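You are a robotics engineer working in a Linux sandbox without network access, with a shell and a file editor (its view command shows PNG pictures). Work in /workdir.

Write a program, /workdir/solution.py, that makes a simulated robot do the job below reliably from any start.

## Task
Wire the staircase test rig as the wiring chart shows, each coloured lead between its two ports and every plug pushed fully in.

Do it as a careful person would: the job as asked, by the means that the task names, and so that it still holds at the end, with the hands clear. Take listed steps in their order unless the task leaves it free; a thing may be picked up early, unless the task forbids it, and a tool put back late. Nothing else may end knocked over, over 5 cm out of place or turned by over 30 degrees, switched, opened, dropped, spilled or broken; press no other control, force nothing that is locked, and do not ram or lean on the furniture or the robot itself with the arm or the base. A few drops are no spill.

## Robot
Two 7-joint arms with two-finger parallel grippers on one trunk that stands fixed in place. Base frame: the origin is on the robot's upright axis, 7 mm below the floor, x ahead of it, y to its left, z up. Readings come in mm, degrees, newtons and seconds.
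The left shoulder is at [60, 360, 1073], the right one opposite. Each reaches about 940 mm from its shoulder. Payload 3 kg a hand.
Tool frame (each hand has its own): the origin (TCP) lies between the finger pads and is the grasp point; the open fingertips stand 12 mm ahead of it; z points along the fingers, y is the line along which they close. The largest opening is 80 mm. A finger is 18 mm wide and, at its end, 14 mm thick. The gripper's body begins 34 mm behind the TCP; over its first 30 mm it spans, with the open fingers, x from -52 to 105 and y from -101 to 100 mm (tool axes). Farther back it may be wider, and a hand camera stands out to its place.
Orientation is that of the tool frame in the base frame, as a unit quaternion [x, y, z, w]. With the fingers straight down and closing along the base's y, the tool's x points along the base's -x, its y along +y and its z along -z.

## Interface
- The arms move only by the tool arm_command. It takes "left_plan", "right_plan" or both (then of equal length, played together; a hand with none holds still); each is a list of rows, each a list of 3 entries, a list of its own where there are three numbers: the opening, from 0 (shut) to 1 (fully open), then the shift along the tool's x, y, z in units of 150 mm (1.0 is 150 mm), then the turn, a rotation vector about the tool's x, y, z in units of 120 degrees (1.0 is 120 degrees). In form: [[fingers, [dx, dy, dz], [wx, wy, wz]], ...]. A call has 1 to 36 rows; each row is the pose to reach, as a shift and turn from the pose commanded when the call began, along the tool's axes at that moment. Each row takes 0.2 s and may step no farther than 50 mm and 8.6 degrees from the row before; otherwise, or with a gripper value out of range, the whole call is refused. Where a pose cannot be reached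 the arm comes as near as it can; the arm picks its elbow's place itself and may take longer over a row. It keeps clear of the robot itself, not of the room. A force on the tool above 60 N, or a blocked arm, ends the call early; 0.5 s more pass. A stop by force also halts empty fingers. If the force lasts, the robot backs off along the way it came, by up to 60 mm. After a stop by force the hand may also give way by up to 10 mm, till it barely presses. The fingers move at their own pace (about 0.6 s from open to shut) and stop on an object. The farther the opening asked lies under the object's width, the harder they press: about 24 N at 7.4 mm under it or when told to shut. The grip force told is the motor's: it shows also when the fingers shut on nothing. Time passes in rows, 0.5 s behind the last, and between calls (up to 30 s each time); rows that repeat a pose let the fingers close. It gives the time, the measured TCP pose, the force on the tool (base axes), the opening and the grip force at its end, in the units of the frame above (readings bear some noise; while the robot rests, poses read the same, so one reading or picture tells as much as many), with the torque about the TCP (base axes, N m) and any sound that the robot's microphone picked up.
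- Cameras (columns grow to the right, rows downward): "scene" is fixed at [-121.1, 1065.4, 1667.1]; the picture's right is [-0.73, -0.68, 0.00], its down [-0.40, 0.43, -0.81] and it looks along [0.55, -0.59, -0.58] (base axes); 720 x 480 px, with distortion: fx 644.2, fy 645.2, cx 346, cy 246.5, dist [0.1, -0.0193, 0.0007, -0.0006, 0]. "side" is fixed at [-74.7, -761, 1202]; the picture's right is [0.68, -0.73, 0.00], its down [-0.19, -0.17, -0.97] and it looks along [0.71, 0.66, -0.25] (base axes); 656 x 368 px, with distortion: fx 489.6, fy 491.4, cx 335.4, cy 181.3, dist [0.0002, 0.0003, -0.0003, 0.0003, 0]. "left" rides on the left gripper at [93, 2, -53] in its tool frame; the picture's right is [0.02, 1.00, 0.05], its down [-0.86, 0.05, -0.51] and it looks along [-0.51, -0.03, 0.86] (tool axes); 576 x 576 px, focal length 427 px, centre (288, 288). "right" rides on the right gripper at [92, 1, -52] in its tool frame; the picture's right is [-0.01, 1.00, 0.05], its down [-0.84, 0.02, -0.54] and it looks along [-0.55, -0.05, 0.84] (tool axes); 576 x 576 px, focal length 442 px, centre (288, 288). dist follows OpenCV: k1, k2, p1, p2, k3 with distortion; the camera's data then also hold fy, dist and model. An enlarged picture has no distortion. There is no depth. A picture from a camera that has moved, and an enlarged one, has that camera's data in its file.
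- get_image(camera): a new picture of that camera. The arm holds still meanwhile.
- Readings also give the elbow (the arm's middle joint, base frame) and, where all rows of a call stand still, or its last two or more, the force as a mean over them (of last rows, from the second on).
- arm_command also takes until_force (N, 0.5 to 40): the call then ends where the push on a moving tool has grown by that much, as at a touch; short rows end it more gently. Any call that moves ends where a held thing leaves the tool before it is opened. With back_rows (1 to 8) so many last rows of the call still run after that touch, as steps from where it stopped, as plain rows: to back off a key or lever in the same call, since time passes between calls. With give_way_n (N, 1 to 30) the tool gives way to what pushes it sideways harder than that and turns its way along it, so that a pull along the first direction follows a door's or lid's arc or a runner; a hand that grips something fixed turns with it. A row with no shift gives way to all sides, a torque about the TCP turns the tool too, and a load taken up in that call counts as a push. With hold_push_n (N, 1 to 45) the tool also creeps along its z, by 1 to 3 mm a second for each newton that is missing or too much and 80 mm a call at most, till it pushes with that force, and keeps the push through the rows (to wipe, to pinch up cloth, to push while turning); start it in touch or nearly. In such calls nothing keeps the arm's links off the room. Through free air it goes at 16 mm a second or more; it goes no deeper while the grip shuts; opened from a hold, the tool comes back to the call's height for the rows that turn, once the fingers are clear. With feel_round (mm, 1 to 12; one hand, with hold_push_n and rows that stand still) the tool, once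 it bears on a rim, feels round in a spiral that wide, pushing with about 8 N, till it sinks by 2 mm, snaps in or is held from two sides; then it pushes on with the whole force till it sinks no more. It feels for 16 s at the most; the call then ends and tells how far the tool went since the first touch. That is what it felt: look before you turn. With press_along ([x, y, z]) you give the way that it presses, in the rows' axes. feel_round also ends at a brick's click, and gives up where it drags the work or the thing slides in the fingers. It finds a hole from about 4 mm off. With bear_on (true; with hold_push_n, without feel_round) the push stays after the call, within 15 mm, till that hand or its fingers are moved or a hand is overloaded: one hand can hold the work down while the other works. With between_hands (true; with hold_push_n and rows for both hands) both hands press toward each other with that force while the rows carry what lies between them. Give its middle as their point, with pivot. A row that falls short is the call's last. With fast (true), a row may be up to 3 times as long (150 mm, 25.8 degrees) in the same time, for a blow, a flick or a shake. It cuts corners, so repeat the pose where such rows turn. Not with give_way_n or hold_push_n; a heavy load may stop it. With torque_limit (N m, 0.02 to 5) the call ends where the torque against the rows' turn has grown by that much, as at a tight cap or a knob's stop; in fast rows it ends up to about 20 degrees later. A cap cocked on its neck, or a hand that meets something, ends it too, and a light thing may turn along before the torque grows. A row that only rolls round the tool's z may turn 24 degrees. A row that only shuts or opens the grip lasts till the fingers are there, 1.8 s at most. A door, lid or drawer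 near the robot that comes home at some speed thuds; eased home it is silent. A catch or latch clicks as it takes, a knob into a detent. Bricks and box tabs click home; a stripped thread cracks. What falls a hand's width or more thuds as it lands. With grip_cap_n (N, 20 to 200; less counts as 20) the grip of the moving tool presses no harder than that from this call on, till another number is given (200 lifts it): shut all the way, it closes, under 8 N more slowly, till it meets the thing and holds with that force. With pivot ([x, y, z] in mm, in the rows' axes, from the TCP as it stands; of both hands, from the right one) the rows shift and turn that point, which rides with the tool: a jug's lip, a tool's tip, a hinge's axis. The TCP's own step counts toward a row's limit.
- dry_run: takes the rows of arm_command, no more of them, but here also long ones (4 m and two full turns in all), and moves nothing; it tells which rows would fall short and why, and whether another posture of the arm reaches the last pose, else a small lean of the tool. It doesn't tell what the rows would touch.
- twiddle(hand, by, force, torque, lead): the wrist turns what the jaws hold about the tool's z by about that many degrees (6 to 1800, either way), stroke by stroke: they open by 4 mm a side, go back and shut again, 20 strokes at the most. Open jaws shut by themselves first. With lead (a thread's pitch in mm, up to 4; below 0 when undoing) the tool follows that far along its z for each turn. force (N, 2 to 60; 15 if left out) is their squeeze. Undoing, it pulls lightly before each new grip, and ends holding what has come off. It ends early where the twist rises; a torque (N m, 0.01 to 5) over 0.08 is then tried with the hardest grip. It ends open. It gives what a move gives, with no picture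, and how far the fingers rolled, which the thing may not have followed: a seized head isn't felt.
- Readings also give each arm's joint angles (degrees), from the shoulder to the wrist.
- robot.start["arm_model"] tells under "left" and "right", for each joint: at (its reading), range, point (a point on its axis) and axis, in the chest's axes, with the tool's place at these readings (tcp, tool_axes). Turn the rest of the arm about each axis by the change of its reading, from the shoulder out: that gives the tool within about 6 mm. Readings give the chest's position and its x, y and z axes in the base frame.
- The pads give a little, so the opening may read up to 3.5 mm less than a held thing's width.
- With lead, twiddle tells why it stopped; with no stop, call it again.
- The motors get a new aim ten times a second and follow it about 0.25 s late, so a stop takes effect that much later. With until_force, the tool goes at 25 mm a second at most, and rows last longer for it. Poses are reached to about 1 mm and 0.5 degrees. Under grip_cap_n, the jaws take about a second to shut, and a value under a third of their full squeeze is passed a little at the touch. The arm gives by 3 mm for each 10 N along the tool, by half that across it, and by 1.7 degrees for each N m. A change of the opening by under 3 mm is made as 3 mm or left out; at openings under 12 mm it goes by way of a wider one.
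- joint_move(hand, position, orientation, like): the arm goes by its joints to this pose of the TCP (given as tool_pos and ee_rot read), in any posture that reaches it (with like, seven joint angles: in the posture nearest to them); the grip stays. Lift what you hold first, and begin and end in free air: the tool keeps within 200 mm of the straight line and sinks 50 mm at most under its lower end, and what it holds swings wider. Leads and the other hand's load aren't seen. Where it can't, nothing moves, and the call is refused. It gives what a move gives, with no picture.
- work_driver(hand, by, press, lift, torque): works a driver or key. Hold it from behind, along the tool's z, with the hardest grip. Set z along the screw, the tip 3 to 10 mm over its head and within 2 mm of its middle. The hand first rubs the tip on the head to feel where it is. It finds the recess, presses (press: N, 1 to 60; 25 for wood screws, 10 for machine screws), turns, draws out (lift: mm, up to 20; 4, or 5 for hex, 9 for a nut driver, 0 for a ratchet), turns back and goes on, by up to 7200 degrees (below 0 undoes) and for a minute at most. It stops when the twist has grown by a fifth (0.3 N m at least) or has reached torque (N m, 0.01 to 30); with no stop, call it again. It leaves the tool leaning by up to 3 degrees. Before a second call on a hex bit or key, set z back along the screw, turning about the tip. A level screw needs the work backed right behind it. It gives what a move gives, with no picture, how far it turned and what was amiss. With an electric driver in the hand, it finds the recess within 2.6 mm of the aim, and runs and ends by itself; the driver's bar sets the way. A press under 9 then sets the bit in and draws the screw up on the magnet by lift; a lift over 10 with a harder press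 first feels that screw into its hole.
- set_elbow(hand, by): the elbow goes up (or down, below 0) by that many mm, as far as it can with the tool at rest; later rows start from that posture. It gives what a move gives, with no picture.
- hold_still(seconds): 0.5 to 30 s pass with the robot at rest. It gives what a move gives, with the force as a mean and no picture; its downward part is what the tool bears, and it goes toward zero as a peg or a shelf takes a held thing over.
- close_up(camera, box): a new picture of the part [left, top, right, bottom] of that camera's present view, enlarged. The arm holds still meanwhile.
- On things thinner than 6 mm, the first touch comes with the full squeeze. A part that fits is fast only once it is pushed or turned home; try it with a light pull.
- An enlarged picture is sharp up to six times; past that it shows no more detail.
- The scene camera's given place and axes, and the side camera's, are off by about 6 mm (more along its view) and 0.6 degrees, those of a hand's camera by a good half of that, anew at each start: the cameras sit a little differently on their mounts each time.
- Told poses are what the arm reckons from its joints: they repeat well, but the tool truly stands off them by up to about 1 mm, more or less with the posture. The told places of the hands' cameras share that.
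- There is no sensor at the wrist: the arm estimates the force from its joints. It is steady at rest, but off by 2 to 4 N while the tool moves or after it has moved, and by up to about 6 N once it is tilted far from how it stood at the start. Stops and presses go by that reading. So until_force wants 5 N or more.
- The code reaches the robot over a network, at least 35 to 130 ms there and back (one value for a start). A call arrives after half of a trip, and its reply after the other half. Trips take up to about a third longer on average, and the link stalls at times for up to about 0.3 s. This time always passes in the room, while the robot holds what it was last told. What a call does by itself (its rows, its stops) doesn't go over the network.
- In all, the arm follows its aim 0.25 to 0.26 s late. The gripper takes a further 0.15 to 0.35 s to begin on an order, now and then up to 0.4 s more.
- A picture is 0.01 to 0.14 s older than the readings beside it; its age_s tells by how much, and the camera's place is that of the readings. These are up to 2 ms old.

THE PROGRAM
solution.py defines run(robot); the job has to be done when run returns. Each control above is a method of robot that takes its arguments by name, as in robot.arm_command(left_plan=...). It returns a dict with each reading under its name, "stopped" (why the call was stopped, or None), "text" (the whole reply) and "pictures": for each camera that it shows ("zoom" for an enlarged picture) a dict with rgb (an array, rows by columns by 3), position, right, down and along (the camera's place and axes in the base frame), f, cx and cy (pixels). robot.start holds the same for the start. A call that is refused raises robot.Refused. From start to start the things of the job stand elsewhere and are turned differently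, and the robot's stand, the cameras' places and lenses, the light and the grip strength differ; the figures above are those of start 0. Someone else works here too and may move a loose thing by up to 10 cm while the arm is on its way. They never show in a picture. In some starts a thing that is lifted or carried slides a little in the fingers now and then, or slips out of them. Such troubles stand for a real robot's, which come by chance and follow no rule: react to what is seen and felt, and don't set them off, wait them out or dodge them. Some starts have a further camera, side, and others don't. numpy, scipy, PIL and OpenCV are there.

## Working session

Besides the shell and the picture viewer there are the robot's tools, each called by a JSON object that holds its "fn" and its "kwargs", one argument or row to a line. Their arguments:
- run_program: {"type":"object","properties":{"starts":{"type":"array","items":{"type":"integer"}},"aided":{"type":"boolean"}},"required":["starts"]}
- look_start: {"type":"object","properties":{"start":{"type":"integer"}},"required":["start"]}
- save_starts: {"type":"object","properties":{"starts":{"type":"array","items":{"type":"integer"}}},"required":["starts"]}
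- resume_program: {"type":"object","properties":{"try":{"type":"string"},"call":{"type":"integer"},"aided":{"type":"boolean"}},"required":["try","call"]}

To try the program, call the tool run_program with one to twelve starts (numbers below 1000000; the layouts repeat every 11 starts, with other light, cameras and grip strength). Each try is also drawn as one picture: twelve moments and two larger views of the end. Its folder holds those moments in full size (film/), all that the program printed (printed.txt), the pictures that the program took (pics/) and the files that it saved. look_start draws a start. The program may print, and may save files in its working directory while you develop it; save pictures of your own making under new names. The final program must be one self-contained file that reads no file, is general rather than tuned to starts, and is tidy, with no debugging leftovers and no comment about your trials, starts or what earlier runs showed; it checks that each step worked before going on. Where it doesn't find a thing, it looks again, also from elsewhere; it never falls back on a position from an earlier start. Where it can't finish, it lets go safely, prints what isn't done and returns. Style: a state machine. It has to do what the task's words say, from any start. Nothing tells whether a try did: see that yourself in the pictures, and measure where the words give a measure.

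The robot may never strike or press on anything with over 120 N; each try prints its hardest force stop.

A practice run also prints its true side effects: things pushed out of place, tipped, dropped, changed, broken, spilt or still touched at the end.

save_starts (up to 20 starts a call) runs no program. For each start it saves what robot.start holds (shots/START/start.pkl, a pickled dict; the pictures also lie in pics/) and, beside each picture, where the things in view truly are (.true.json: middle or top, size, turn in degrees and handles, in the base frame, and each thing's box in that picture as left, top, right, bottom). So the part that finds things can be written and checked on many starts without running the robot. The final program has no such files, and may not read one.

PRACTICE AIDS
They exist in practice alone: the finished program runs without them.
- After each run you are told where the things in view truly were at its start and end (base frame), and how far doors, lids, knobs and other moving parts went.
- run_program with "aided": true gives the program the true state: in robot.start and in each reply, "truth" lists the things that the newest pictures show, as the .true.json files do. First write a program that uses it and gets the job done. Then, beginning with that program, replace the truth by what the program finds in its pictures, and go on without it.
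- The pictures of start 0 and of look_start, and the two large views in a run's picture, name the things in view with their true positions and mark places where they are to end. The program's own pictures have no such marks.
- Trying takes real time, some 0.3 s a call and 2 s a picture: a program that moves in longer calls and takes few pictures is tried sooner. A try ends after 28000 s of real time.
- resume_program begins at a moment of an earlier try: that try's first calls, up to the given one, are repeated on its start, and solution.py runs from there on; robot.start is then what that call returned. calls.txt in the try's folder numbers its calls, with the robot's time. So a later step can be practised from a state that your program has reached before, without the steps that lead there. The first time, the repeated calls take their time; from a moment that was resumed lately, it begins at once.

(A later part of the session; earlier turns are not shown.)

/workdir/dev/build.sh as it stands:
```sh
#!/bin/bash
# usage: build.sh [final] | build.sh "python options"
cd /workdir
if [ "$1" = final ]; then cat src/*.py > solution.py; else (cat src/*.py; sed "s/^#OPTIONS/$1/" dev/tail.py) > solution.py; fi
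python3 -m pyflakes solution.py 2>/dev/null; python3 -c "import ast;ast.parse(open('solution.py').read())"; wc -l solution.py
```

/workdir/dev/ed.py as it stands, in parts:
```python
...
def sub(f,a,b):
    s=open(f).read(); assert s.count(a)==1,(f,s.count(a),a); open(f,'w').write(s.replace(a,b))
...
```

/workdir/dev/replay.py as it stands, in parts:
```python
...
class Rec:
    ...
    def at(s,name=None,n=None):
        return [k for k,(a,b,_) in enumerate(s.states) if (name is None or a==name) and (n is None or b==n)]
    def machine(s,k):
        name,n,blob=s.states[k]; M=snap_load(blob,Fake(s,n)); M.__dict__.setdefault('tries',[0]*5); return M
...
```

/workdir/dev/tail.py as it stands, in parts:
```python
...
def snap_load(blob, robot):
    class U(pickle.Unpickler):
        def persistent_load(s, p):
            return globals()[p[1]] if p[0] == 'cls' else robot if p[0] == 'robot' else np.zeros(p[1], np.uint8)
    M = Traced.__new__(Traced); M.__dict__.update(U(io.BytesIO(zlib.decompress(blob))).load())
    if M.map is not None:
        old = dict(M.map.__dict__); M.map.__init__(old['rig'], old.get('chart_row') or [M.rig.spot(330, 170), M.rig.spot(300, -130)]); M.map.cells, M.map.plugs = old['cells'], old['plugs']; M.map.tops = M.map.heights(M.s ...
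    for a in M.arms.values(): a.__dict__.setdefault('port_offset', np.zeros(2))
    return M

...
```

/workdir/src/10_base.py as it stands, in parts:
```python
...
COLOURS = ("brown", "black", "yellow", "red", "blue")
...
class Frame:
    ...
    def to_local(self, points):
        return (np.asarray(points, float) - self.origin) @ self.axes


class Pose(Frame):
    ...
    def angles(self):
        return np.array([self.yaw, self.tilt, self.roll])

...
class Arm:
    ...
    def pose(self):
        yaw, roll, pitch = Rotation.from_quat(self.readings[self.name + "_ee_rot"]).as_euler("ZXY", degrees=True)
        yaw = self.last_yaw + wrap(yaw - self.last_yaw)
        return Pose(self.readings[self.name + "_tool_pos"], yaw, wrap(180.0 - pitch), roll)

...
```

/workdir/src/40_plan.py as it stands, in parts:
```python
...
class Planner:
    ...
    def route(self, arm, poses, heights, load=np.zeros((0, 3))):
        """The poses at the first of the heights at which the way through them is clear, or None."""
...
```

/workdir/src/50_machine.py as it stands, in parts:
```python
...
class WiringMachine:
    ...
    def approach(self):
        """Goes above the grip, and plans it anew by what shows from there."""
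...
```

```bash
cd /workdir && cat src/20_rig.py src/25_chart.py; cat dev/ed.py dev/replay.py tmp/t6.py dev/log.py; ls runs
```

```text
class Rig(Frame):
    """The test rig's port face."""

    def __init__(self, origin, yaw, scale):
        super().__init__(origin, Frame.pointing(origin, yaw).axes)
        self.yaw, self.scale = yaw, scale
        self.inward, self.leftward = self.axes[:, 0], self.axes[:, 1]
        self.ports = self.origin + np.outer(PORT_Y * scale, self.leftward)
        self.bench = self.origin[2] - PORT_HEIGHT * scale
        self.depth, self.half_length = RIG_DEPTH * scale, RIG_HALF_LENGTH * scale

    def spot(self, x, y, height=0.0):
        """A point by its place in the rig's frame and its height over the bench."""
        return self.to_base([x, y, self.bench + height - self.origin[2]])

    def solid(self, margin):
        ends = (-self.half_length - margin, self.half_length + margin)
        case = box((-margin, self.depth + margin), ends, (0, RIG_HEIGHT * self.scale + margin))
        controls = box((20, self.depth - 20), (-self.half_length + 30, self.half_length - 40), [ROCKER_HEIGHT])
        return np.array([self.spot(*corner) for corner in np.vstack([case, controls])])

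    def distance(self, points):
        """How far points lie outside the rig's outline, seen from above; below 0 inside."""
        local = self.to_local(points)
        x, y = np.abs(local[..., 0] - self.depth / 2) - self.depth / 2, np.abs(local[..., 1]) - self.half_length
        return np.hypot(np.maximum(x, 0), np.maximum(y, 0)) + np.minimum(np.maximum(x, y), 0)

    def seat(self, port):
        """The frame of a plug that is fully in that port."""
        return Frame(self.ports[port], self.axes)


def peak_offset(before, at, after):
    return 0.5 * (before - after) / min(before - 2 * at + after, -1e-9)


def find_discs(picture, rig, middle, half_size, per_mm, least, upper_part=False):
    """Pixels of the dark port discs that show on a patch of the rig's face, the best first."""
    across, down = (np.arange(-half, half, 1 / per_mm) for half in half_size)
    grid = middle + across[None, :, None] * rig.leftward - down[:, None, None] * UP
    grey = picture.grey()
    face = picture.resample(grey, grid, float(np.median(grey)))
    reach = int(1.4 * DISC_RADIUS * per_mm)
    radius = np.hypot(*np.mgrid[-reach:reach + 1, -reach:reach + 1]) / (per_mm * rig.scale)
    pattern = (radius > DISC_RADIUS) + 0.7 * ((radius > RING_RADII[0]) & (radius < RING_RADII[1]))
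    pattern = cv2.GaussianBlur(pattern.astype(np.float32), (0, 0), 0.4 * per_mm)
    if upper_part:
        pattern = pattern[:reach + int(1.5 * per_mm)]
    match = cv2.matchTemplate(face, pattern, cv2.TM_CCOEFF_NORMED)
    depth = cv2.matchTemplate(face, pattern, cv2.TM_CCOEFF) / (pattern.var() * pattern.size)
    match[depth < 10] = 0
    peaks = (match == ndimage.maximum_filter(match, 2 * reach)) & (match > least)
    found = []
    for row, col in sorted(np.argwhere(peaks[1:-1, 1:-1]) + 1, key=lambda at: -match[tuple(at)])[:40]:
        y = across[col + reach] + peak_offset(*match[row, col - 1:col + 2]) / per_mm
        z = down[row + reach] + peak_offset(*match[row - 1:row + 2, col]) / per_mm
        found.append(picture.project(middle + y * rig.leftward - z * UP))
    return np.reshape(found, (-1, 2))


def find_rig(picture, target):
    """The rig, roughly, from the spacing of its ports in a picture aimed at `target`; or None."""
    facing = Rig(target, yaw_of(target - picture.origin), 1.0)
    spots = picture.on_plane(find_discs(picture, facing, target, (330, 130), 1.5, 0.6), target)
    best, best_score = None, 6.0
    for a, b in itertools.permutations(spots, 2):
        length, yaw = np.linalg.norm(a - b), yaw_of(a - b) - 90.0
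        if length < 180 or abs(wrap(yaw)) > 50:
            continue
        for i, j in itertools.combinations(range(len(PORT_Y)), 2):
            scale = length / (PORT_Y[i] - PORT_Y[j])
            if 0.8 < scale < 1.25:
                ports = a + np.outer(PORT_Y - PORT_Y[i], (a - b) * scale / length)
                miss = np.linalg.norm(ports[:, None] - spots, axis=2).min(axis=1)
                score = np.clip(1 - (miss / 4.0) ** 2, 0, 1).sum()
                if score > best_score:
                    best, best_score = Rig((ports[0] + ports[-1]) / 2, wrap(yaw), scale), score
    return best


def sight_ports(picture, rig):
    """The ports that show in a picture: their numbers and pixels."""
    pixels = find_discs(picture, rig, rig.origin, (240, 40), 3.0, 0.8)
    if not len(pixels):
        return np.zeros(0, int), pixels
    offsets = picture.on_plane(pixels, rig.origin, rig.inward)[:, None] - rig.ports
    numbers = np.linalg.norm(offsets, axis=2).argmin(axis=1)
    offsets = offsets[np.arange(len(pixels)), numbers]
    rim = picture.f * 1.5 * DISC_RADIUS / picture.to_local(rig.ports[numbers])[:, 2:]
    good = np.linalg.norm(offsets - np.median(offsets, axis=0), axis=1) < 9
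    good &= np.all((pixels > rim) & (pixels < picture.rgb.shape[0] - rim), axis=1)
    return numbers[good], pixels[good]


def adjust(rig, sightings):
    """Fits the rig and the camera's seat on its mount to all sightings. Also gives the error left (mm)."""
    def errors(values):
        ports = Rig(values[:3], *values[3:5]).ports
        parts = []
        for data, numbers, pixels in sightings:
            picture = Picture(data, values[5:])
            mm_per_pixel = picture.to_local(ports[numbers])[:, 2:] / picture.f
            parts.append(((picture.project(ports[numbers]) - pixels) * mm_per_pixel).ravel())
        return np.concatenate(parts)

    def weighted(values):
        return np.r_[errors(values) / 0.5, (values[4] - 1) / 0.03, values[5:8] / 4.0, values[8:] / 0.4]

    fit = optimize.least_squares(weighted, np.r_[rig.origin, rig.yaw, rig.scale, np.zeros(6)],
                                 loss="soft_l1", f_scale=2.0, x_scale="jac").x
    return Rig(fit[:3], *fit[3:5]), fit[5:], float(np.sqrt(np.mean(errors(fit) ** 2)))


CHART_INKS = np.array([[0.63, 0.4, 0.28], [0.25, 0.25, 0.27], [1.1, 0.95, 0.22], [1.0, 0.25, 0.22], [0.25, 0.45, 1.0]])


def read_wiring(picture, rig):
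    """Each colour's two ports, from the chart's row of ten coloured dots, and the pixels of its ends; or None."""
    ratio = cv2.GaussianBlur(picture.rgb.astype(np.float32), (0, 0), 0.8) / (cv2.medianBlur(picture.rgb, 31) + 1.0)
    ink = np.clip(1 - ratio.min(axis=2), 0, 1).astype(np.float32)
    roundish = cv2.GaussianBlur(cv2.erode(ink, disc_kernel(1)), (0, 0), 2.0)
    rows, cols = np.nonzero((roundish == ndimage.maximum_filter(roundish, 11)) & (roundish > 0.25))
    dots = np.column_stack([cols, rows])
    unlike = np.linalg.norm(ratio[rows, cols, None] - CHART_INKS, axis=2)
    rightward = picture.project(rig.ports[-1]) - picture.project(rig.ports[0])

    even = (PORT_Y[0] - PORT_Y) / np.ptp(PORT_Y)
    slants = np.linspace(-0.3, 0.4, 15)[:, None]
    spacings = even * (1 + slants) / (1 + slants * even)
    best, least = None, 0.012
    for first, last in itertools.permutations(dots, 2):
        span = last - first
        length = np.linalg.norm(span)
        if length < 150 or span @ rightward < 0.85 * length * np.linalg.norm(rightward):
            continue
        in_line = np.flatnonzero(np.abs((dots - first) @ [span[1], -span[0]]) < 3.0 * length)
        if len(in_line) < len(PORT_Y):
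            continue
        gaps = np.abs(spacings[..., None] - (dots[in_line] - first) @ span / length ** 2)
        misses = gaps.min(axis=2).max(axis=1)
        row = unlike[in_line[gaps[misses.argmin()].argmin(axis=1)]]
        wiring = {colour: np.flatnonzero(row.argmin(axis=1) == colour).tolist() for colour in range(len(COLOURS))}
        if misses.min() < least and row.min(axis=1).max() < 0.35 and all(len(two) == 2 for two in wiring.values()):
            best, least = (wiring, (first, last)), misses.min()
    return best


def triangulate(pictures, pixels):
    """The point nearest to the lines of sight through a pixel of each picture."""
    rays = [picture.rays(pixel) for picture, pixel in zip(pictures, pixels)]
    across = [np.eye(3) - np.outer(ray, ray) / (ray @ ray) for ray in rays]
    return np.linalg.solve(sum(across), sum(part @ picture.origin for part, picture in zip(across, pictures)))


B='/workdir/src/10_base.py'; G='/workdir/src/20_rig.py'; C='/workdir/src/25_chart.py'; S='/workdir/src/30_see.py'; P='/workdir/src/40_plan.py'; M='/workdir/src/50_machine.py'; T='/workdir/dev/tail.py'
def sub(f,a,b):
    s=open(f).read(); assert s.count(a)==1,(f,s.count(a),a); open(f,'w').write(s.replace(a,b))
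def between(f,a,b,new):
    s=open(f).read(); i=s.index(a); j=s.index(b,i) if b else len(s); open(f,'w').write(s[:i]+new+s[j:])
exec(open('/workdir/dev/data.py').read())
exec(open('/workdir/dev/tail.py').read())
np.set_printoptions(precision=2,suppress=True,linewidth=200)
class Done(Exception): pass
class Rec:
    def __init__(s,run):
        s.run=run; s.calls=[]; s.states=[]
        with open(f'/workdir/runs/{run}/record.pkl','rb') as f:
            while True:
                try: it=pickle.load(f)
                except Exception: break
                (s.calls if it[0]=='call' else s.states).append(it[1:])
    def reply(s,i):
        r=s.calls[i][2]
        if isinstance(r,str): return r
        r=dict(r); r['pictures']={k:dict(v,rgb=cv2.imdecode(v['rgb'],1)) for k,v in r['pictures'].items()}; return r
    def at(s,name=None,n=None):
        return [k for k,(a,b,_) in enumerate(s.states) if (name is None or a==name) and (n is None or b==n)]
    def machine(s,k):
        name,n,blob=s.states[k]; M=snap_load(blob,Fake(s,n)); M.__dict__.setdefault('tries',[0]*5); return M
    def pics(s,lo=0,hi=10**9):
        return [i for i,c in enumerate(s.calls) if lo<=i<hi and c[0] in('get_image','close_up') and not isinstance(c[2],str)]
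    def img(s,i):
        c=s.calls[i]; return s.reply(i)['pictures']['zoom' if c[0]=='close_up' else c[1]['camera']]['rgb'][...,::-1].copy()
class Fake:
    class Refused(Exception): pass
    def __init__(s,rec,n): s.rec,s.n=rec,n
    def __getattr__(s,name):
        if name.startswith('__') or name=='put': raise AttributeError
        def call(**kw):
            k=s.n
            if name in('get_image','close_up'):
                while k<len(s.rec.calls) and s.rec.calls[k][0] not in('get_image','close_up'): k+=1
            elif k<len(s.rec.calls) and s.rec.calls[k][0]!=name and name=='arm_command': return s.rec.reply(k-1)
            if k>=len(s.rec.calls) or s.rec.calls[k][0]!=name: raise Done(name)
            s.n=k+1; r=s.rec.reply(k)
            if isinstance(r,str): raise s.Refused(r)
            return r
        return call
def tile(ims,cols,w=None,out='/workdir/tmp/m.png',labels=None):
    L=[]
    for k,im in enumerate(ims):
        if w: im=cv2.resize(im,(w,int(w*im.shape[0]/im.shape[1])),interpolation=cv2.INTER_AREA)
        im=np.ascontiguousarray(im)
        if labels: cv2.putText(im,str(labels[k]),(3,12),0,0.42,(0,255,255),1)
        L.append(im)
    h=max(i.shape[0] for i in L); W=max(i.shape[1] for i in L)
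    L=[np.pad(i,((0,h-i.shape[0]),(0,W-i.shape[1]),(0,0))) for i in L]
    while len(L)%cols: L.append(L[0]*0)
    cv2.imwrite(out,np.vstack([np.hstack(L[i:i+cols]) for i in range(0,len(L),cols)]))
def draw_fit(pic,plug,solids,hidden=None,im=None,col=(0,255,0)):
    im=pic.rgb[...,::-1].copy() if im is None else im
    if hidden is not None: cv2.drawContours(im,cv2.findContours(hidden.astype(np.uint8),1,2)[0],-1,(255,0,255),1)
    for p in plug_outline(pic,plug,solids)[0]: cv2.circle(im,tuple(p.round().astype(int).tolist()),1,col,-1)
    return im
FITS=[]; _fit=fit_plug
def fit_plug(picture,likeness,hidden,plug,scale,*a,**k):
    r=_fit(picture,likeness,hidden,plug,scale,*a,**k); FITS.append((picture,likeness,hidden,plug,plug_solids(scale,0),r)); del FITS[:-12]; return r
exec(open('/workdir/dev/replay.py').read())
ims=[];lab=[]
_lc=label_colours
def label_colours(ratio):
    global RATIO; RATIO=ratio
    l=_lc(ratio); ims.append(PAL[l]); return l
for a in sys.argv[1:]:
    run,n=a.split(':'); R=Rec(run); k=max(k for k in R.at('approach') if R.states[k][1]<=int(n)); M=R.machine(k); j=M.job
    ims.append(R.img(R.pics(R.states[k][1])[0]))
    print(a,M.approach().__name__,[(M.rig.to_local(p.origin)[:2].round(),round(p.bearing)) for p in M.map.plugs[j.colour]],[(round(f[5][1],2),round(f[5][2])) for f in FITS]); FITS.clear()
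    im=draw_map(M.map); draw_job(im,M.map,j); c=int(np.clip(M.map.index(j.pose.origin)[1],190,1640-190)); ims.append(im[:380,c-190:c+190]); lab+=[a,'','']
tile(ims,6,320,labels=lab)
import sys,re
for d in sys.argv[1:]:
    out=[]
    for l in open(f'/workdir/runs/{d}/printed.txt'):
        l=re.sub(r' +',' ',l.strip()).replace('[ ','[').replace('. ',' ').replace('.]',']')
        m=re.match(r'\[(\d+) (\d+)s\] (\w+) ?(.*)',l)
        if not l: continue
        if not m:
            out.append(' '+(l.replace('gap ','g') if l.startswith('gap') else re.sub(r'stopped in row (\d+) \(\w+ hand\): ',r'r\1 ',l).replace('the force on the tool changed by as much as was asked','force').split('; the commanded')[0][:150])); continue
        n,t,name,info=m.groups()
        if name=='approach': out.append(f"\n{n} "+info.replace(' left',' L').replace(' right',' R').replace(' 18]',']').replace('op ','o'))
        elif name in('grip','touch_down') and info: out[-1]=out[-1].split(' ')[0]+'G '+info.replace(' left',' L').replace(' right',' R').replace(' 18]',']').replace('op ','o')
        elif name=='insert': out.append(' P'+info.split()[1]+'t'+info.split()[3].split('.')[0])
        elif name in('aim','set_down','finish','inspect'): out.append(f' {name}@{n}')
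        elif name not in('choose','check_seat','grip','survey','carry','calibrate','locate_rig','read_chart','drag','recover','report','push','nudge'): out.append(f' {name}@{n} {info}')
    print('==',d,re.sub(r' aim@\d+ P',' P',''.join(out)).replace(' plug L',' pL').replace(' plug R',' pR').replace(' cord ',' c').replace(' o26','').replace('\n','; '))
002_start2
003_start0
004_start0
005_start0
006_start0
007_start1
007_start2
007_start4
007_start9
008_start1
009_start0
009_start1
009_start2
009_start4
010_start11
010_start13
010_start14
010_start16
010_start17
010_start19
011_start11
011_start12
011_start13
011_start15
011_start16
011_start19
```

```bash
cd /workdir && python3 - <<'E'
exec(open('dev/ed.py').read())
sub(T,"a.__dict__.setdefault('port_offset', np.zeros(2))","a.__dict__.setdefault('port_offset', np.zeros(2)); a.__dict__.setdefault('heard_snap', False)")
E
time python3 tmp/t6.py 011_start19:424 011_start19:368 011_start15:546 011_start15:732 011_start12:45 011_start13:291 011_start11:313 011_start16:45
```

```text
011_start19:424 touch_down [(array([-49., 370.]), 49)] [(np.float32(0.8), 91)]
011_start19:368 survey [(array([-75., 400.]), -49), (array([-74., 372.]), -39)] [(np.float32(0.76), 80), (np.float32(0.72), 62)]
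011_start15:546 touch_down [(array([-129.,  -43.]), 59)] [(np.float32(0.53), 99)]
011_start15:732 survey [(array([ -95., -412.]), 5), (array([ -96., -436.]), -7)] [(np.float32(0.75), 85), (np.float32(0.78), 86)]
011_start12:45 touch_down [(array([ 25., 460.]), -7), (array([ 30., 504.]), -7)] [(np.float32(0.55), 66), (np.float32(0.78), 98), (np.float32(0.84), 96), (np.float32(0.68), 76), (np.float32(0.66), 80), (np.float32(0.71), 89), (np.float32(0.71), 90)]
011_start13:291 touch_down [(array([ 213., -279.]), 15), (array([ 230., -320.]), 15)] [(np.float32(0.88), 90), (np.float32(0.85), 76)]
011_start11:313 touch_down [(array([  38., -335.]), 13), (array([  39., -290.]), 13)] [(np.float32(0.81), 50), (np.float32(0.83), 50)]
011_start16:45 survey [(array([ 90., 474.]), 29), (array([ 99., 493.]), 15)] [(np.float32(0.7), 38), (np.float32(0.72), 50), (np.float32(0.65), 46)]
real	0m8.633s
user	0m8.488s
sys	0m0.608s
```

View /workdir/tmp/m.png

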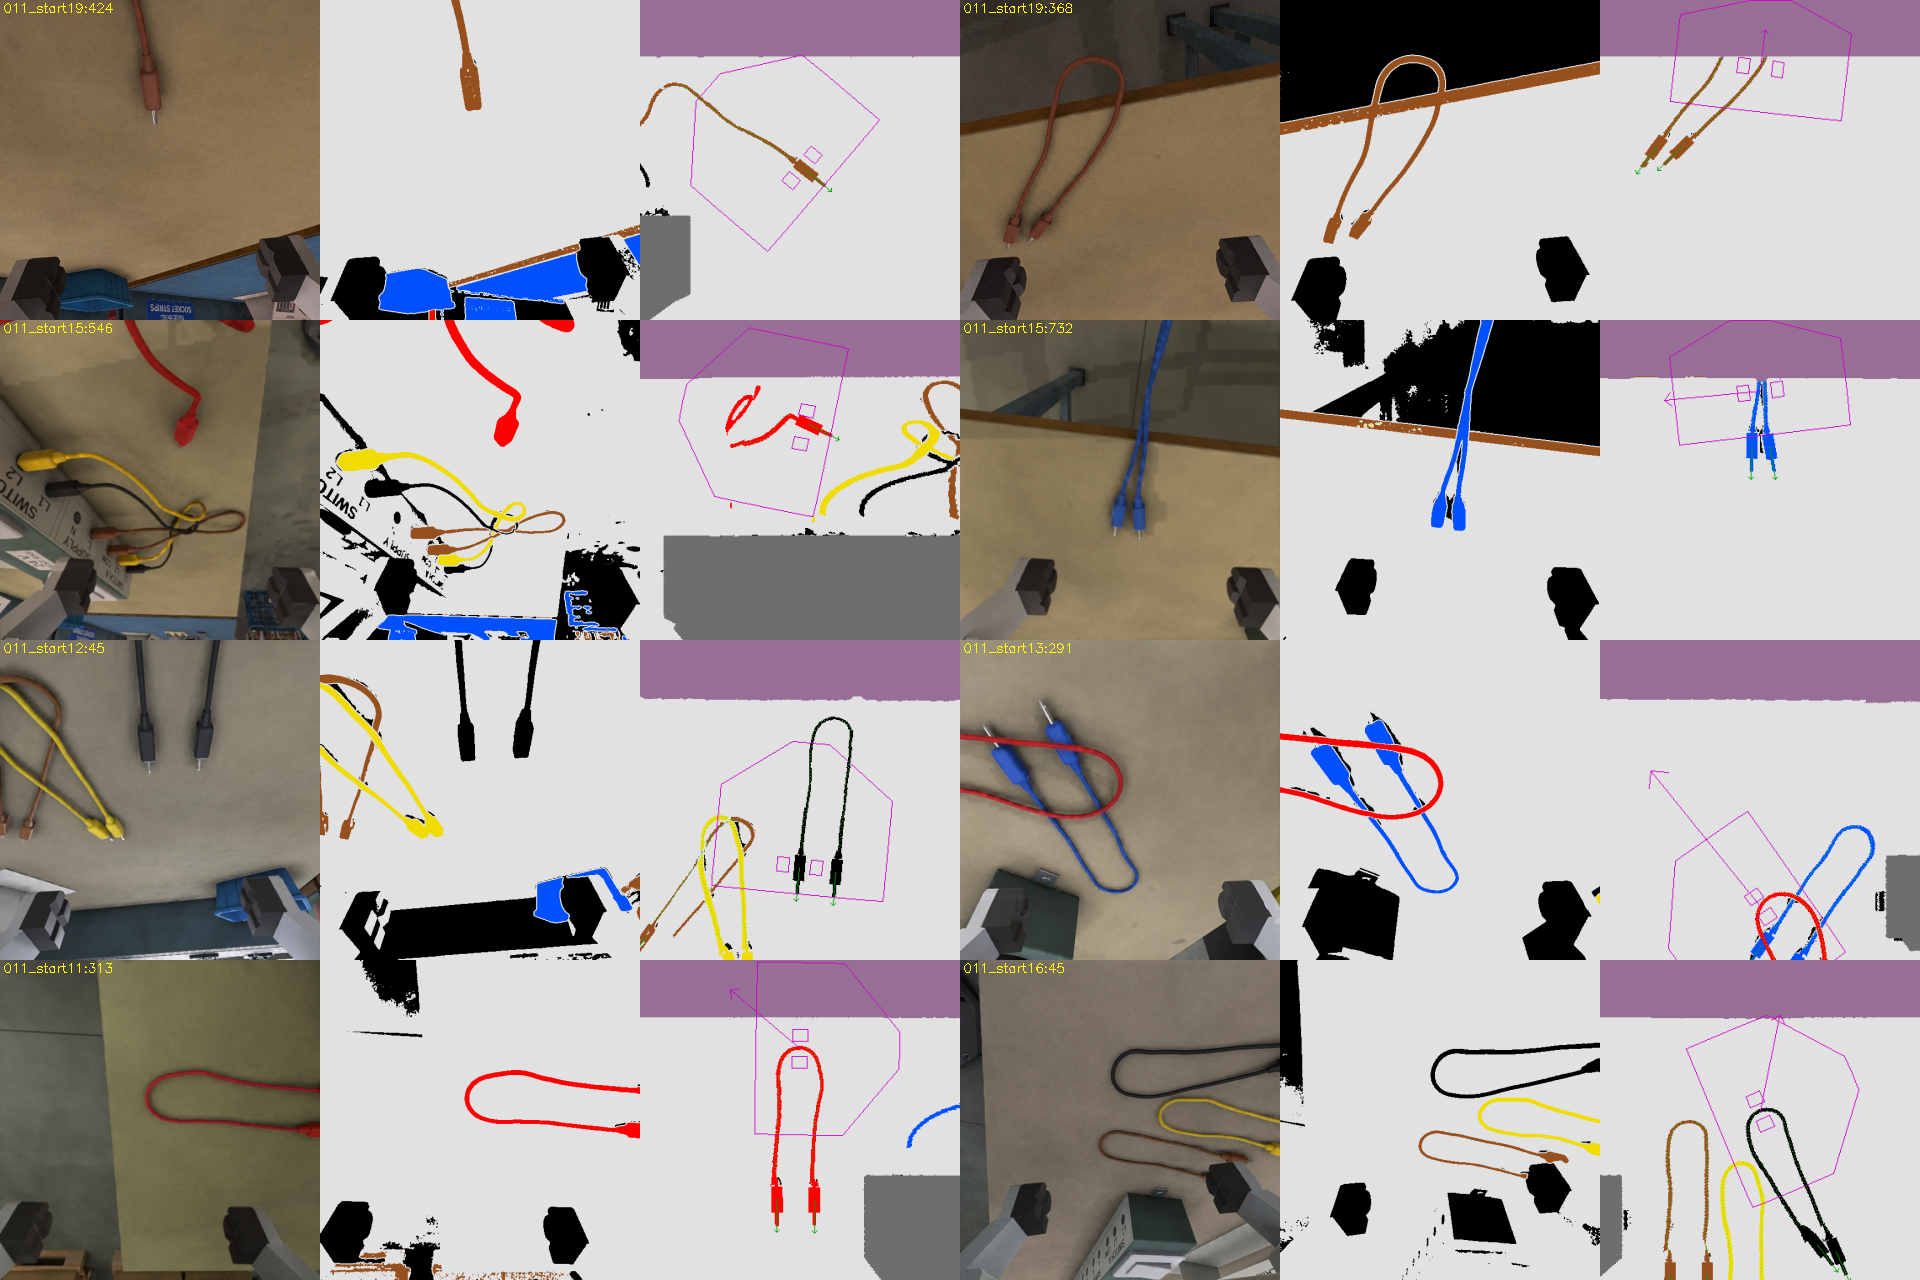

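```bash
cd /workdir && cat > tmp/t10.py <<'E'
exec(open('/workdir/dev/replay.py').read())
import time
for a in sys.argv[1:]:
    run,n=a.split(':'); R=Rec(run); k=max(k for k in R.at('approach') if R.states[k][1]<=int(n)); M=R.machine(k); j=M.job
    t=time.time(); s=M.approach().__name__; j=M.job
    print(a,s,round(time.time()-t,1), j and (COLOURS[j.colour],'cord' if not j.plug else 'plug' if j.width else 'NUDGE',j.arm.name,M.rig.to_local(j.pose.origin).round(),j.pose.angles.round(),j.route and M.rig.to_local(j.route[-1].origin).round()))
E
python3 tmp/t10.py 011_start19:368 011_start15:732 011_start16:45; cat tmp/first.py
```

```text
011_start19:368 survey 0.4 ('brown', 'NUDGE', 'left', array([-79., 417.,  -4.]), array([-49.,   0.,   0.]), array([-52., 442.,  -4.]))
011_start15:732 survey 0.4 ('blue', 'NUDGE', 'right', array([-111., -446.,   -5.]), array([-7.,  0.,  0.]), array([-112., -482.,   -5.]))
011_start16:45 survey 0.6 ('black', 'cord', 'left', array([ 50., 439., -17.]), array([38.,  0.,  0.]), array([ 16., 508.,  -2.]))
exec(open('/workdir/dev/replay.py').read())
ims=[];lab=[]
for run in sys.argv[1:]:
    R=Rec(run); k=R.at('choose')[0]; M=R.machine(k); im=draw_map(M.map); out=[]
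    left=list(range(5))
    while left:
        c=min(left,key=M.turn_of); left.remove(c); t=time.time(); j=M.job_for(c)
        out.append(f"{COLOURS[c]} {time.time()-t:.1f}s "+(f"{'plug' if j.plug else 'cord'} {j.pose.angles[:2].round()} o{j.opening:.0f}" if j else 'NONE'))
        if j: draw_job(im,M.map,j)
        M.map.cells[grown(M.map.cells==c,1)&((M.map.cells==c)|(M.map.cells==BLACK)&(BLACK not in left))]=FREE; M.map.plugs[c]=[]; M.seated|=set(M.wiring[c]); M.map.tops=M.map.heights(M.seated); M.map.room=M.map.room_for(None)
    print(run,' | '.join(out))
    ims.append(im[:, 100:1560]); lab.append(run)
tile(ims,2,960,labels=lab)
```

```bash
cd /workdir && dev/build.sh "DEV_CLOCK=1800; DEV_TROUBLES=6" && rm -rf tmp/src_012 && cp -r src tmp/src_012 && df -h . | tail -1
```

```text
1555 solution.py
/dev/vda        252G  3.2G   79G   4% /
```

{"fn": "run_program", "kwargs": {
  "starts": [25,28,29,31,32,26,27,30]
}}

```text
start 25: the program ran to its end; ended at 858 s after 418 calls; force stops 0; side effects: none; picture: runs/012_start25/film.png
truly, at the start (base frame, mm): brown test lead middle [706.0, 162.0, 742.0]; brown plug middle [791.0, 233.0, 746.0], turned -61.0 degrees; brown plug middle [812.0, 195.0, 746.0], turned -62.0 degrees; black test lead middle [627.0, 449.0, 742.0]; black plug middle [731.0, 409.0, 746.0], turned -123.0 degrees; black plug middle [707.0, 372.0, 746.0], turned -123.0 degrees; yellow test lead middle [793.0, 256.0, 742.0]; yellow plug middle [882.0, 292.0, 746.0], turned -57.0 degrees; yellow plug middle [906.0, 255.0, 746.0], turned -57.0 degrees; red test lead middle [660.0, -390.0, 742.0]; red plug middle [759.0, -340.0, 746.0], turned -75.0 degrees; red plug middle [770.0, -383.0, 746.0], turned -75.0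 degrees; blue test lead middle [782.0, -401.0, 742.0]; blue plug middle [893.0, -391.0, 746.0], turned -124.0 degrees; blue plug middle [869.0, -428.0, 746.0], turned -124.0 degrees; right test rig rocker middle [763.0, -142.0, 817.0], turned to -6.0 degrees (shut -6.0, open 6.0)
truly, at the end (base frame, mm): brown test lead middle [609.0, -9.0, 763.0]; brown plug middle [705.0, -15.0, 768.0], turned -90.0 degrees; brown plug middle [705.0, 36.0, 768.0], turned -90.0 degrees; black test lead middle [632.0, 4.0, 758.0]; black plug middle [705.0, -103.0, 768.0], turned -91.0 degrees; black plug middle [705.0, 111.0, 768.0], turned -90.0 degrees; yellow test lead middle [621.0, -33.0, 770.0]; yellow plug middle [704.0, -141.0, 768.0], turned -91.0 degrees; yellow plug middle [705.0, 74.0, 768.0], turned -90.0 degrees; red test lead middle [603.0, -207.0, 754.0]; red plug middle [704.0, -230.0, 768.0], turned -90.0 degrees; red plug middle [704.0, -179.0, 768.0], turned -90.0 degrees; blue test lead middle [629.0, -157.0, 766.0]; blue plug middle [704.0, -268.0, 768.0], turned -91.0 degrees; blue plug middle [705.0, -53.0, 768.0], turned -90.0 degrees
truly, parts that move: right test rig rocker turns from -6 (shut) to 6 (open) degrees: -6 at the start, -6 to -6 on the way, -6 at the end; left test rig rocker turns from -6 (shut) to 6 (open) degrees: -6 at the start, -6 to -6 on the way, -6 at the end

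start 28: the program ran to its end; ended at 829 s after 402 calls; force stops 0; side effects: none; picture: runs/012_start28/film.png
truly, at the start (base frame, mm): brown test lead middle [647.0, 179.0, 734.0]; brown plug middle [729.0, 254.0, 737.0], turned -59.0 degrees; brown plug middle [752.0, 217.0, 737.0], turned -59.0 degrees; black test lead middle [624.0, 445.0, 734.0]; black plug middle [734.0, 456.0, 737.0], turned -96.0 degrees; black plug middle [729.0, 412.0, 737.0], turned -96.0 degrees; yellow test lead middle [762.0, 284.0, 734.0]; yellow plug middle [856.0, 320.0, 737.0], turned -64.0 degrees; yellow plug middle [875.0, 280.0, 737.0], turned -64.0 degrees; red test lead middle [663.0, -282.0, 734.0]; red plug middle [762.0, -331.0, 737.0], turned -128.0 degrees; red plug middle [735.0, -366.0, 737.0], turned -128.0 degrees; blue test lead middle [779.0, -437.0, 734.0]; blue plug middle [887.0, -460.0, 737.0], turned -113.0 degrees; blue plug middle [870.0, -501.0, 737.0], turned -113.0 degrees; left test rig rocker middle [774.0, 79.0, 807.0], turned to -6.0 degrees (shut -6.0, open 6.0)
truly, at the end (base frame, mm): brown test lead middle [628.0, -15.0, 745.0]; brown plug middle [716.0, -8.0, 759.0], turned -90.0 degrees; brown plug middle [716.0, 42.0, 759.0], turned -90.0 degrees; black test lead middle [647.0, 10.0, 749.0]; black plug middle [716.0, -95.0, 759.0], turned -90.0 degrees; black plug middle [716.0, 116.0, 759.0], turned -89.0 degrees; yellow test lead middle [634.0, -28.0, 749.0]; yellow plug middle [716.0, -132.0, 759.0], turned -91.0 degrees; yellow plug middle [716.0, 79.0, 759.0], turned -89.0 degrees; red test lead middle [618.0, -174.0, 744.0]; red plug middle [716.0, -220.0, 759.0], turned -90.0 degrees; red plug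 middle [716.0, -170.0, 759.0], turned -90.0 degrees; blue test lead middle [632.0, -154.0, 758.0]; blue plug middle [716.0, -257.0, 759.0], turned -91.0 degrees; blue plug middle [716.0, -45.0, 759.0], turned -90.0 degrees
truly, parts that move: left test rig rocker turns from -6 (shut) to 6 (open) degrees: -6 at the start, -6 to -6 on the way, -6 at the end; right test rig rocker turns from -6 (shut) to 6 (open) degrees: -6 at the start, -6 to -6 on the way, -6 at the end

start 29: the program ran to its end; ended at 881 s after 416 calls; force stops 0; side effects: none; picture: runs/012_start29/film.png
truly, at the start (base frame, mm): brown test lead middle [642.0, 171.0, 737.0]; brown plug middle [750.0, 200.0, 741.0], turned -86.0 degrees; brown plug middle [753.0, 157.0, 741.0], turned -86.0 degrees; black test lead middle [625.0, 399.0, 737.0]; black plug middle [737.0, 407.0, 741.0], turned -97.0 degrees; black plug middle [732.0, 363.0, 741.0], turned -97.0 degrees; yellow test lead middle [626.0, 248.0, 737.0]; yellow plug middle [733.0, 280.0, 741.0], turned -85.0 degrees; yellow plug middle [737.0, 236.0, 741.0], turned -85.0 degrees; red test lead middle [786.0, -370.0, 737.0]; red plug middle [880.0, -304.0, 741.0], turned -81.0 degrees; red plug middle [887.0, -348.0, 741.0], turned -81.0 degrees; blue test lead middle [682.0, -523.0, 737.0]; blue plug middle [794.0, -531.0, 741.0], turned -105.0 degrees; blue plug middle [782.0, -573.0, 741.0], turned -105.0 degrees; right test rig rocker middle [760.0, -181.0, 815.0], turned to -6.0 degrees (shut -6.0, open 6.0)
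truly, at the end (base frame, mm): brown test lead middle [597.0, -21.0, 751.0]; brown plug middle [701.0, -48.0, 764.0], turned -91.0 degrees; brown plug middle [702.0, 5.0, 764.0], turned -91.0 degrees; black test lead middle [632.0, -28.0, 753.0]; black plug middle [700.0, -141.0, 764.0], turned -91.0 degrees; black plug middle [703.0, 83.0, 764.0], turned -90.0 degrees; yellow test lead middle [621.0, -65.0, 755.0]; yellow plug middle [699.0, -180.0, 764.0], turned -91.0 degrees; yellow plug middle [702.0, 44.0, 764.0], turned -90.0 degrees; red test lead middle [596.0, -247.0, 750.0]; red plug middle [698.0, -272.0, 764.0], turned -91.0 degrees; red plug middle [699.0, -219.0, 764.0], turned -91.0 degrees; blue test lead middle [622.0, -198.0, 756.0]; blue plug middle [697.0, -311.0, 764.0], turned -91.0 degrees; blue plug middle [700.0, -88.0, 764.0], turned -90.0 degrees
truly, parts that move: right test rig rocker turns from -6 (shut) to 6 (open) degrees: -6 at the start, -6 to -6 on the way, -6 at the end; left test rig rocker turns from -6 (shut) to 6 (open) degrees: -6 at the start, -6 to -6 on the way, -6 at the end

start 31: the program ran to its end; ended at 929 s after 447 calls; force stops 0; side effects: none; picture: runs/012_start31/film.png
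truly, at the start (base frame, mm): brown test lead middle [819.0, 203.0, 738.0]; brown plug middle [927.0, 181.0, 741.0], turned -113.0 degrees; brown plug middle [913.0, 140.0, 741.0], turned -113.0 degrees; black test lead middle [810.0, 396.0, 738.0]; black plug middle [921.0, 393.0, 741.0], turned -103.0 degrees; black plug middle [912.0, 351.0, 741.0], turned -103.0 degrees; yellow test lead middle [788.0, 239.0, 739.0]; yellow plug middle [880.0, 297.0, 741.0], turned -74.0 degrees; yellow plug middle [901.0, 253.0, 741.0], turned -71.0 degrees; red test lead middle [687.0, -384.0, 738.0]; red plug middle [797.0, -371.0, 741.0], turned -95.0 degrees; red plug middle [793.0, -415.0, 741.0], turned -95.0 degrees; blue test lead middle [757.0, -567.0, 738.0]; blue plug middle [850.0, -506.0, 741.0], turned -68.0 degrees; blue plug middle [866.0, -546.0, 741.0], turned -68.0 degrees; right test rig rocker middle [807.0, -161.0, 813.0], turned to -6.0 degrees (shut -6.0, open 6.0)
truly, at the end (base frame, mm): brown test lead middle [643.0, -13.0, 749.0]; brown plug middle [746.0, -34.0, 763.0], turned -89.0 degrees; brown plug middle [745.0, 17.0, 763.0], turned -89.0 degrees; black test lead middle [664.0, -15.0, 762.0]; black plug middle [747.0, -123.0, 763.0], turned -90.0 degrees; black plug middle [744.0, 93.0, 764.0], turned -89.0 degrees; yellow test lead middle [666.0, -53.0, 756.0]; yellow plug middle [748.0, -161.0, 763.0], turned -90.0 degrees; yellow plug middle [744.0, 55.0, 763.0], turned -89.0 degrees; red test lead middle [650.0, -207.0, 748.0]; red plug middle [749.0, -251.0, 763.0], turned -89.0 degrees; red plug middle [749.0, -199.0, 763.0], turned -89.0 degrees; blue test lead middle [664.0, -183.0, 764.0]; blue plug middle [750.0, -289.0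, 764.0], turned -89.0 degrees; blue plug middle [747.0, -72.0, 764.0], turned -89.0 degrees
truly, parts that move: right test rig rocker turns from -6 (shut) to 6 (open) degrees: -6 at the start, -6 to -6 on the way, -6 at the end; left test rig rocker turns from -6 (shut) to 6 (open) degrees: -6 at the start, -6 to -6 on the way, -6 at the end

start 32: the program ran to its end; ended at 745 s after 368 calls; force stops 0; side effects: none; picture: runs/012_start32/film.png
truly, at the start (base frame, mm): brown test lead middle [728.0, 293.0, 739.0]; brown plug middle [839.0, 289.0, 743.0], turned -103.0 degrees; brown plug middle [829.0, 246.0, 743.0], turned -103.0 degrees; black test lead middle [668.0, 507.0, 739.0]; black plug middle [777.0, 531.0, 743.0], turned -89.0 degrees; black plug middle [778.0, 487.0, 743.0], turned -89.0 degrees; yellow test lead middle [594.0, 364.0, 739.0]; yellow plug middle [698.0, 402.0, 743.0], turned -81.0 degrees; yellow plug middle [705.0, 358.0, 743.0], turned -81.0 degrees; red test lead middle [754.0, -283.0, 739.0]; red plug middle [865.0, -283.0, 743.0], turned -102.0 degrees; red plug middle [856.0, -326.0, 743.0], turned -102.0 degrees; blue test lead middle [647.0, -455.0, 739.0]; blue plug middle [746.0, -404.0, 743.0], turned -74.0 degrees; blue plug middle [758.0, -446.0, 743.0], turned -74.0 degrees; right test rig rocker middle [775.0, -72.0, 815.0], turned to -6.0 degrees (shut -6.0, open 6.0)
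truly, at the end (base frame, mm): brown test lead middle [596.0, 67.0, 755.0]; brown plug middle [703.0, 51.0, 765.0], turned -85.0 degrees; brown plug middle [698.0, 102.0, 765.0], turned -84.0 degrees; black test lead middle [627.0, 65.0, 755.0]; black plug middle [711.0, -39.0, 765.0], turned -85.0 degrees; black plug middle [691.0, 179.0, 765.0], turned -84.0 degrees; yellow test lead middle [630.0, 25.0, 756.0]; yellow plug middle [715.0, -77.0, 765.0], turned -85.0 degrees; yellow plug middle [694.0, 140.0, 765.0], turned -84.0 degrees; red test lead middle [618.0, -151.0, 753.0]; red plug middle [723.0, -167.0, 765.0], turned -85.0 degrees; red plug middle [719.0, -115.0, 765.0], turned -85.0 degrees; blue test lead middle [640.0, -104.0, 759.0]; blue plug middle [727.0, -205.0, 765.0], turned -85.0 degrees; blue plug middle [706.0, 12.0, 765.0], turned -84.0 degrees
truly, parts that move: right test rig rocker turns from -6 (shut) to 6 (open) degrees: -6 at the start, -6 to -6 on the way, -6 at the end; left test rig rocker turns from -6 (shut) to 6 (open) degrees: -6 at the start, -6 to -6 on the way, -6 at the end

start 26: the program ran to its end; ended at 1034 s after 516 calls; force stops 0; side effects: none; picture: runs/012_start26/film.png
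truly, at the start (base frame, mm): brown test lead middle [744.0, 121.0, 739.0]; brown plug middle [851.0, 153.0, 743.0], turned -85.0 degrees; brown plug middle [855.0, 109.0, 743.0], turned -85.0 degrees; black test lead middle [656.0, 345.0, 739.0]; black plug middle [766.0, 366.0, 743.0], turned -90.0 degrees; black plug middle [765.0, 322.0, 743.0], turned -90.0 degrees; yellow test lead middle [738.0, 241.0, 739.0]; yellow plug middle [849.0, 248.0, 743.0], turned -98.0 degrees; yellow plug middle [843.0, 204.0, 743.0], turned -98.0 degrees; red test lead middle [800.0, -494.0, 742.0]; red plug middle [902.0, -449.0, 743.0], turned -82.0 degrees; red plug middle [909.0, -493.0, 743.0], turned -82.0 degrees; blue test lead middle [652.0, -474.0, 739.0]; blue plug middle [762.0, -459.0, 743.0], turned -94.0 degrees; blue plug middle [759.0, -503.0, 743.0], turned -94.0 degrees; right test rig rocker middle [756.0, -218.0, 815.0], turned to -6.0 degrees (shut -6.0, open 6.0)
truly, at the end (base frame, mm): brown test lead middle [607.0, -49.0, 753.0]; brown plug middle [708.0, -85.0, 765.0], turned -95.0 degrees; brown plug middle [713.0, -34.0, 765.0], turned -95.0 degrees; black test lead middle [639.0, -60.0, 754.0]; black plug middle [700.0, -175.0, 765.0], turned -96.0 degrees; black plug middle [720.0, 42.0, 765.0], turned -95.0 degrees; yellow test lead middle [626.0, -95.0, 757.0]; yellow plug middle [697.0, -213.0, 765.0], turned -96.0 degrees; yellow plug middle [716.0, 4.0, 765.0], turned -95.0 degrees; red test lead middle [610.0, -232.0, 751.0]; red plug middle [693.0, -251.0, 765.0], turned -95.0 degrees; red plug middle [689.0, -302.0, 765.0], turned -96.0 degrees; blue test lead middle [622.0, -225.0, 758.0]; blue plug middle [685.0, -340.0, 765.0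], turned -96.0 degrees; blue plug middle [705.0, -123.0, 765.0], turned -95.0 degrees
truly, parts that move: right test rig rocker turns from -6 (shut) to 6 (open) degrees: -6 at the start, -6 to -6 on the way, -6 at the end; left test rig rocker turns from -6 (shut) to 6 (open) degrees: -6 at the start, -6 to -6 on the way, -6 at the end

start 27: the program ran to its end; ended at 904 s after 449 calls; force stops 0; side effects: none; picture: runs/012_start27/film.png
truly, at the start (base frame, mm): brown test lead middle [742.0, 97.0, 738.0]; brown plug middle [854.0, 102.0, 742.0], turned -99.0 degrees; brown plug middle [848.0, 58.0, 742.0], turned -99.0 degrees; black test lead middle [741.0, 213.0, 738.0]; black plug middle [849.0, 259.0, 742.0], turned -74.0 degrees; black plug middle [841.0, 235.0, 742.0], turned -64.0 degrees; yellow test lead middle [799.0, 157.0, 738.0]; yellow plug middle [910.0, 169.0, 742.0], turned -91.0 degrees; yellow plug middle [905.0, 124.0, 742.0], turned -100.0 degrees; red test lead middle [780.0, -454.0, 739.0]; red plug middle [890.0, -451.0, 742.0], turned -130.0 degrees; red plug middle [861.0, -485.0, 742.0], turned -130.0 degrees; blue test lead middle [547.0, -678.0, 738.0]; blue plug middle [644.0, -621.0, 742.0], turned -71.0 degrees; blue plug middle [658.0, -663.0, 742.0], turned -71.0 degrees; right test rig rocker middle [728.0, -283.0, 815.0], turned to -6.0 degrees (shut -6.0, open 6.0)
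truly, at the end (base frame, mm): brown test lead middle [588.0, -109.0, 749.0]; brown plug middle [687.0, -146.0, 764.0], turned -98.0 degrees; brown plug middle [694.0, -94.0, 764.0], turned -98.0 degrees; black test lead middle [599.0, -112.0, 749.0]; black plug middle [706.0, -17.0, 764.0], turned -98.0 degrees; black plug middle [674.0, -235.0, 764.0], turned -99.0 degrees; yellow test lead middle [603.0, -152.0, 762.0]; yellow plug middle [668.0, -274.0, 764.0], turned -99.0 degrees; yellow plug middle [700.0, -56.0, 764.0], turned -98.0 degrees; red test lead middle [559.0, -319.0, 750.0]; red plug middle [655.0, -364.0, 764.0], turned -99.0 degrees; red plug middle [662.0, -312.0, 764.0], turned -98.0 degrees; blue test lead middle [590.0, -282.0, 757.0]; blue plug middle [649.0, -402.0, 764.0], turned -99.0 degrees; blue plug middle [681.0, -184.0, 764.0], turned -98.0 degrees; right test rig rocker middle [728.0, -283.0, 815.0], turned to -6.0 degrees (shut -6.0, open 6.0)
truly, parts that move: right test rig rocker turns from -6 (shut) to 6 (open) degrees: -6 at the start, -6 to -6 on the way, -6 at the end; left test rig rocker turns from -6 (shut) to 6 (open) degrees: -6 at the start, -6 to -6 on the way, -6 at the end

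start 30: the program ran to its end; ended at 863 s after 431 calls; force stops 0; side effects: none; picture: runs/012_start30/film.png
truly, at the start (base frame, mm): brown test lead middle [797.0, 155.0, 736.0]; brown plug middle [904.0, 176.0, 739.0], turned -85.0 degrees; brown plug middle [907.0, 132.0, 739.0], turned -85.0 degrees; black test lead middle [817.0, 218.0, 736.0]; black plug middle [918.0, 262.0, 739.0], turned -78.0 degrees; black plug middle [928.0, 219.0, 739.0], turned -78.0 degrees; yellow test lead middle [703.0, 285.0, 736.0]; yellow plug middle [808.0, 319.0, 739.0], turned -83.0 degrees; yellow plug middle [813.0, 276.0, 739.0], turned -83.0 degrees; red test lead middle [778.0, -448.0, 736.0]; red plug middle [855.0, -369.0, 739.0], turned -57.0 degrees; red plug middle [881.0, -406.0, 739.0], turned -55.0 degrees; blue test lead middle [706.0, -493.0, 747.0]; blue plug middle [807.0, -530.0, 739.0], turned 145.0 degrees; blue plug middle [780.0, -574.0, 739.0], turned -64.0 degrees; left test rig rocker middle [767.0, 43.0, 809.0], turned to -6.0 degrees (shut -6.0, open 6.0)
truly, at the end (base frame, mm): brown test lead middle [605.0, -17.0, 757.0]; brown plug middle [708.0, 9.0, 761.0], turned -92.0 degrees; brown plug middle [705.0, -41.0, 761.0], turned 87.0 degrees; black test lead middle [620.0, -17.0, 755.0]; black plug middle [702.0, -128.0, 761.0], turned -93.0 degrees; black plug middle [711.0, 82.0, 761.0], turned -92.0 degrees; yellow test lead middle [629.0, -55.0, 751.0]; yellow plug middle [700.0, -165.0, 761.0], turned -93.0 degrees; yellow plug middle [709.0, 46.0, 761.0], turned -92.0 degrees; red test lead middle [596.0, -233.0, 748.0]; red plug middle [696.0, -251.0, 761.0], turned -93.0 degrees; red plug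 middle [698.0, -202.0, 761.0], turned -92.0 degrees; blue test lead middle [630.0, -178.0, 753.0]; blue plug middle [695.0, -288.0, 761.0], turned -90.0 degrees; blue plug middle [704.0, -78.0, 761.0], turned -92.0 degrees
truly, parts that move: left test rig rocker turns from -6 (shut) to 6 (open) degrees: -6 at the start, -6 to -6 on the way, -6 at the end; right test rig rocker turns from -6 (shut) to 6 (open) degrees: -6 at the start, -6 to -6 on the way, -6 at the end
```

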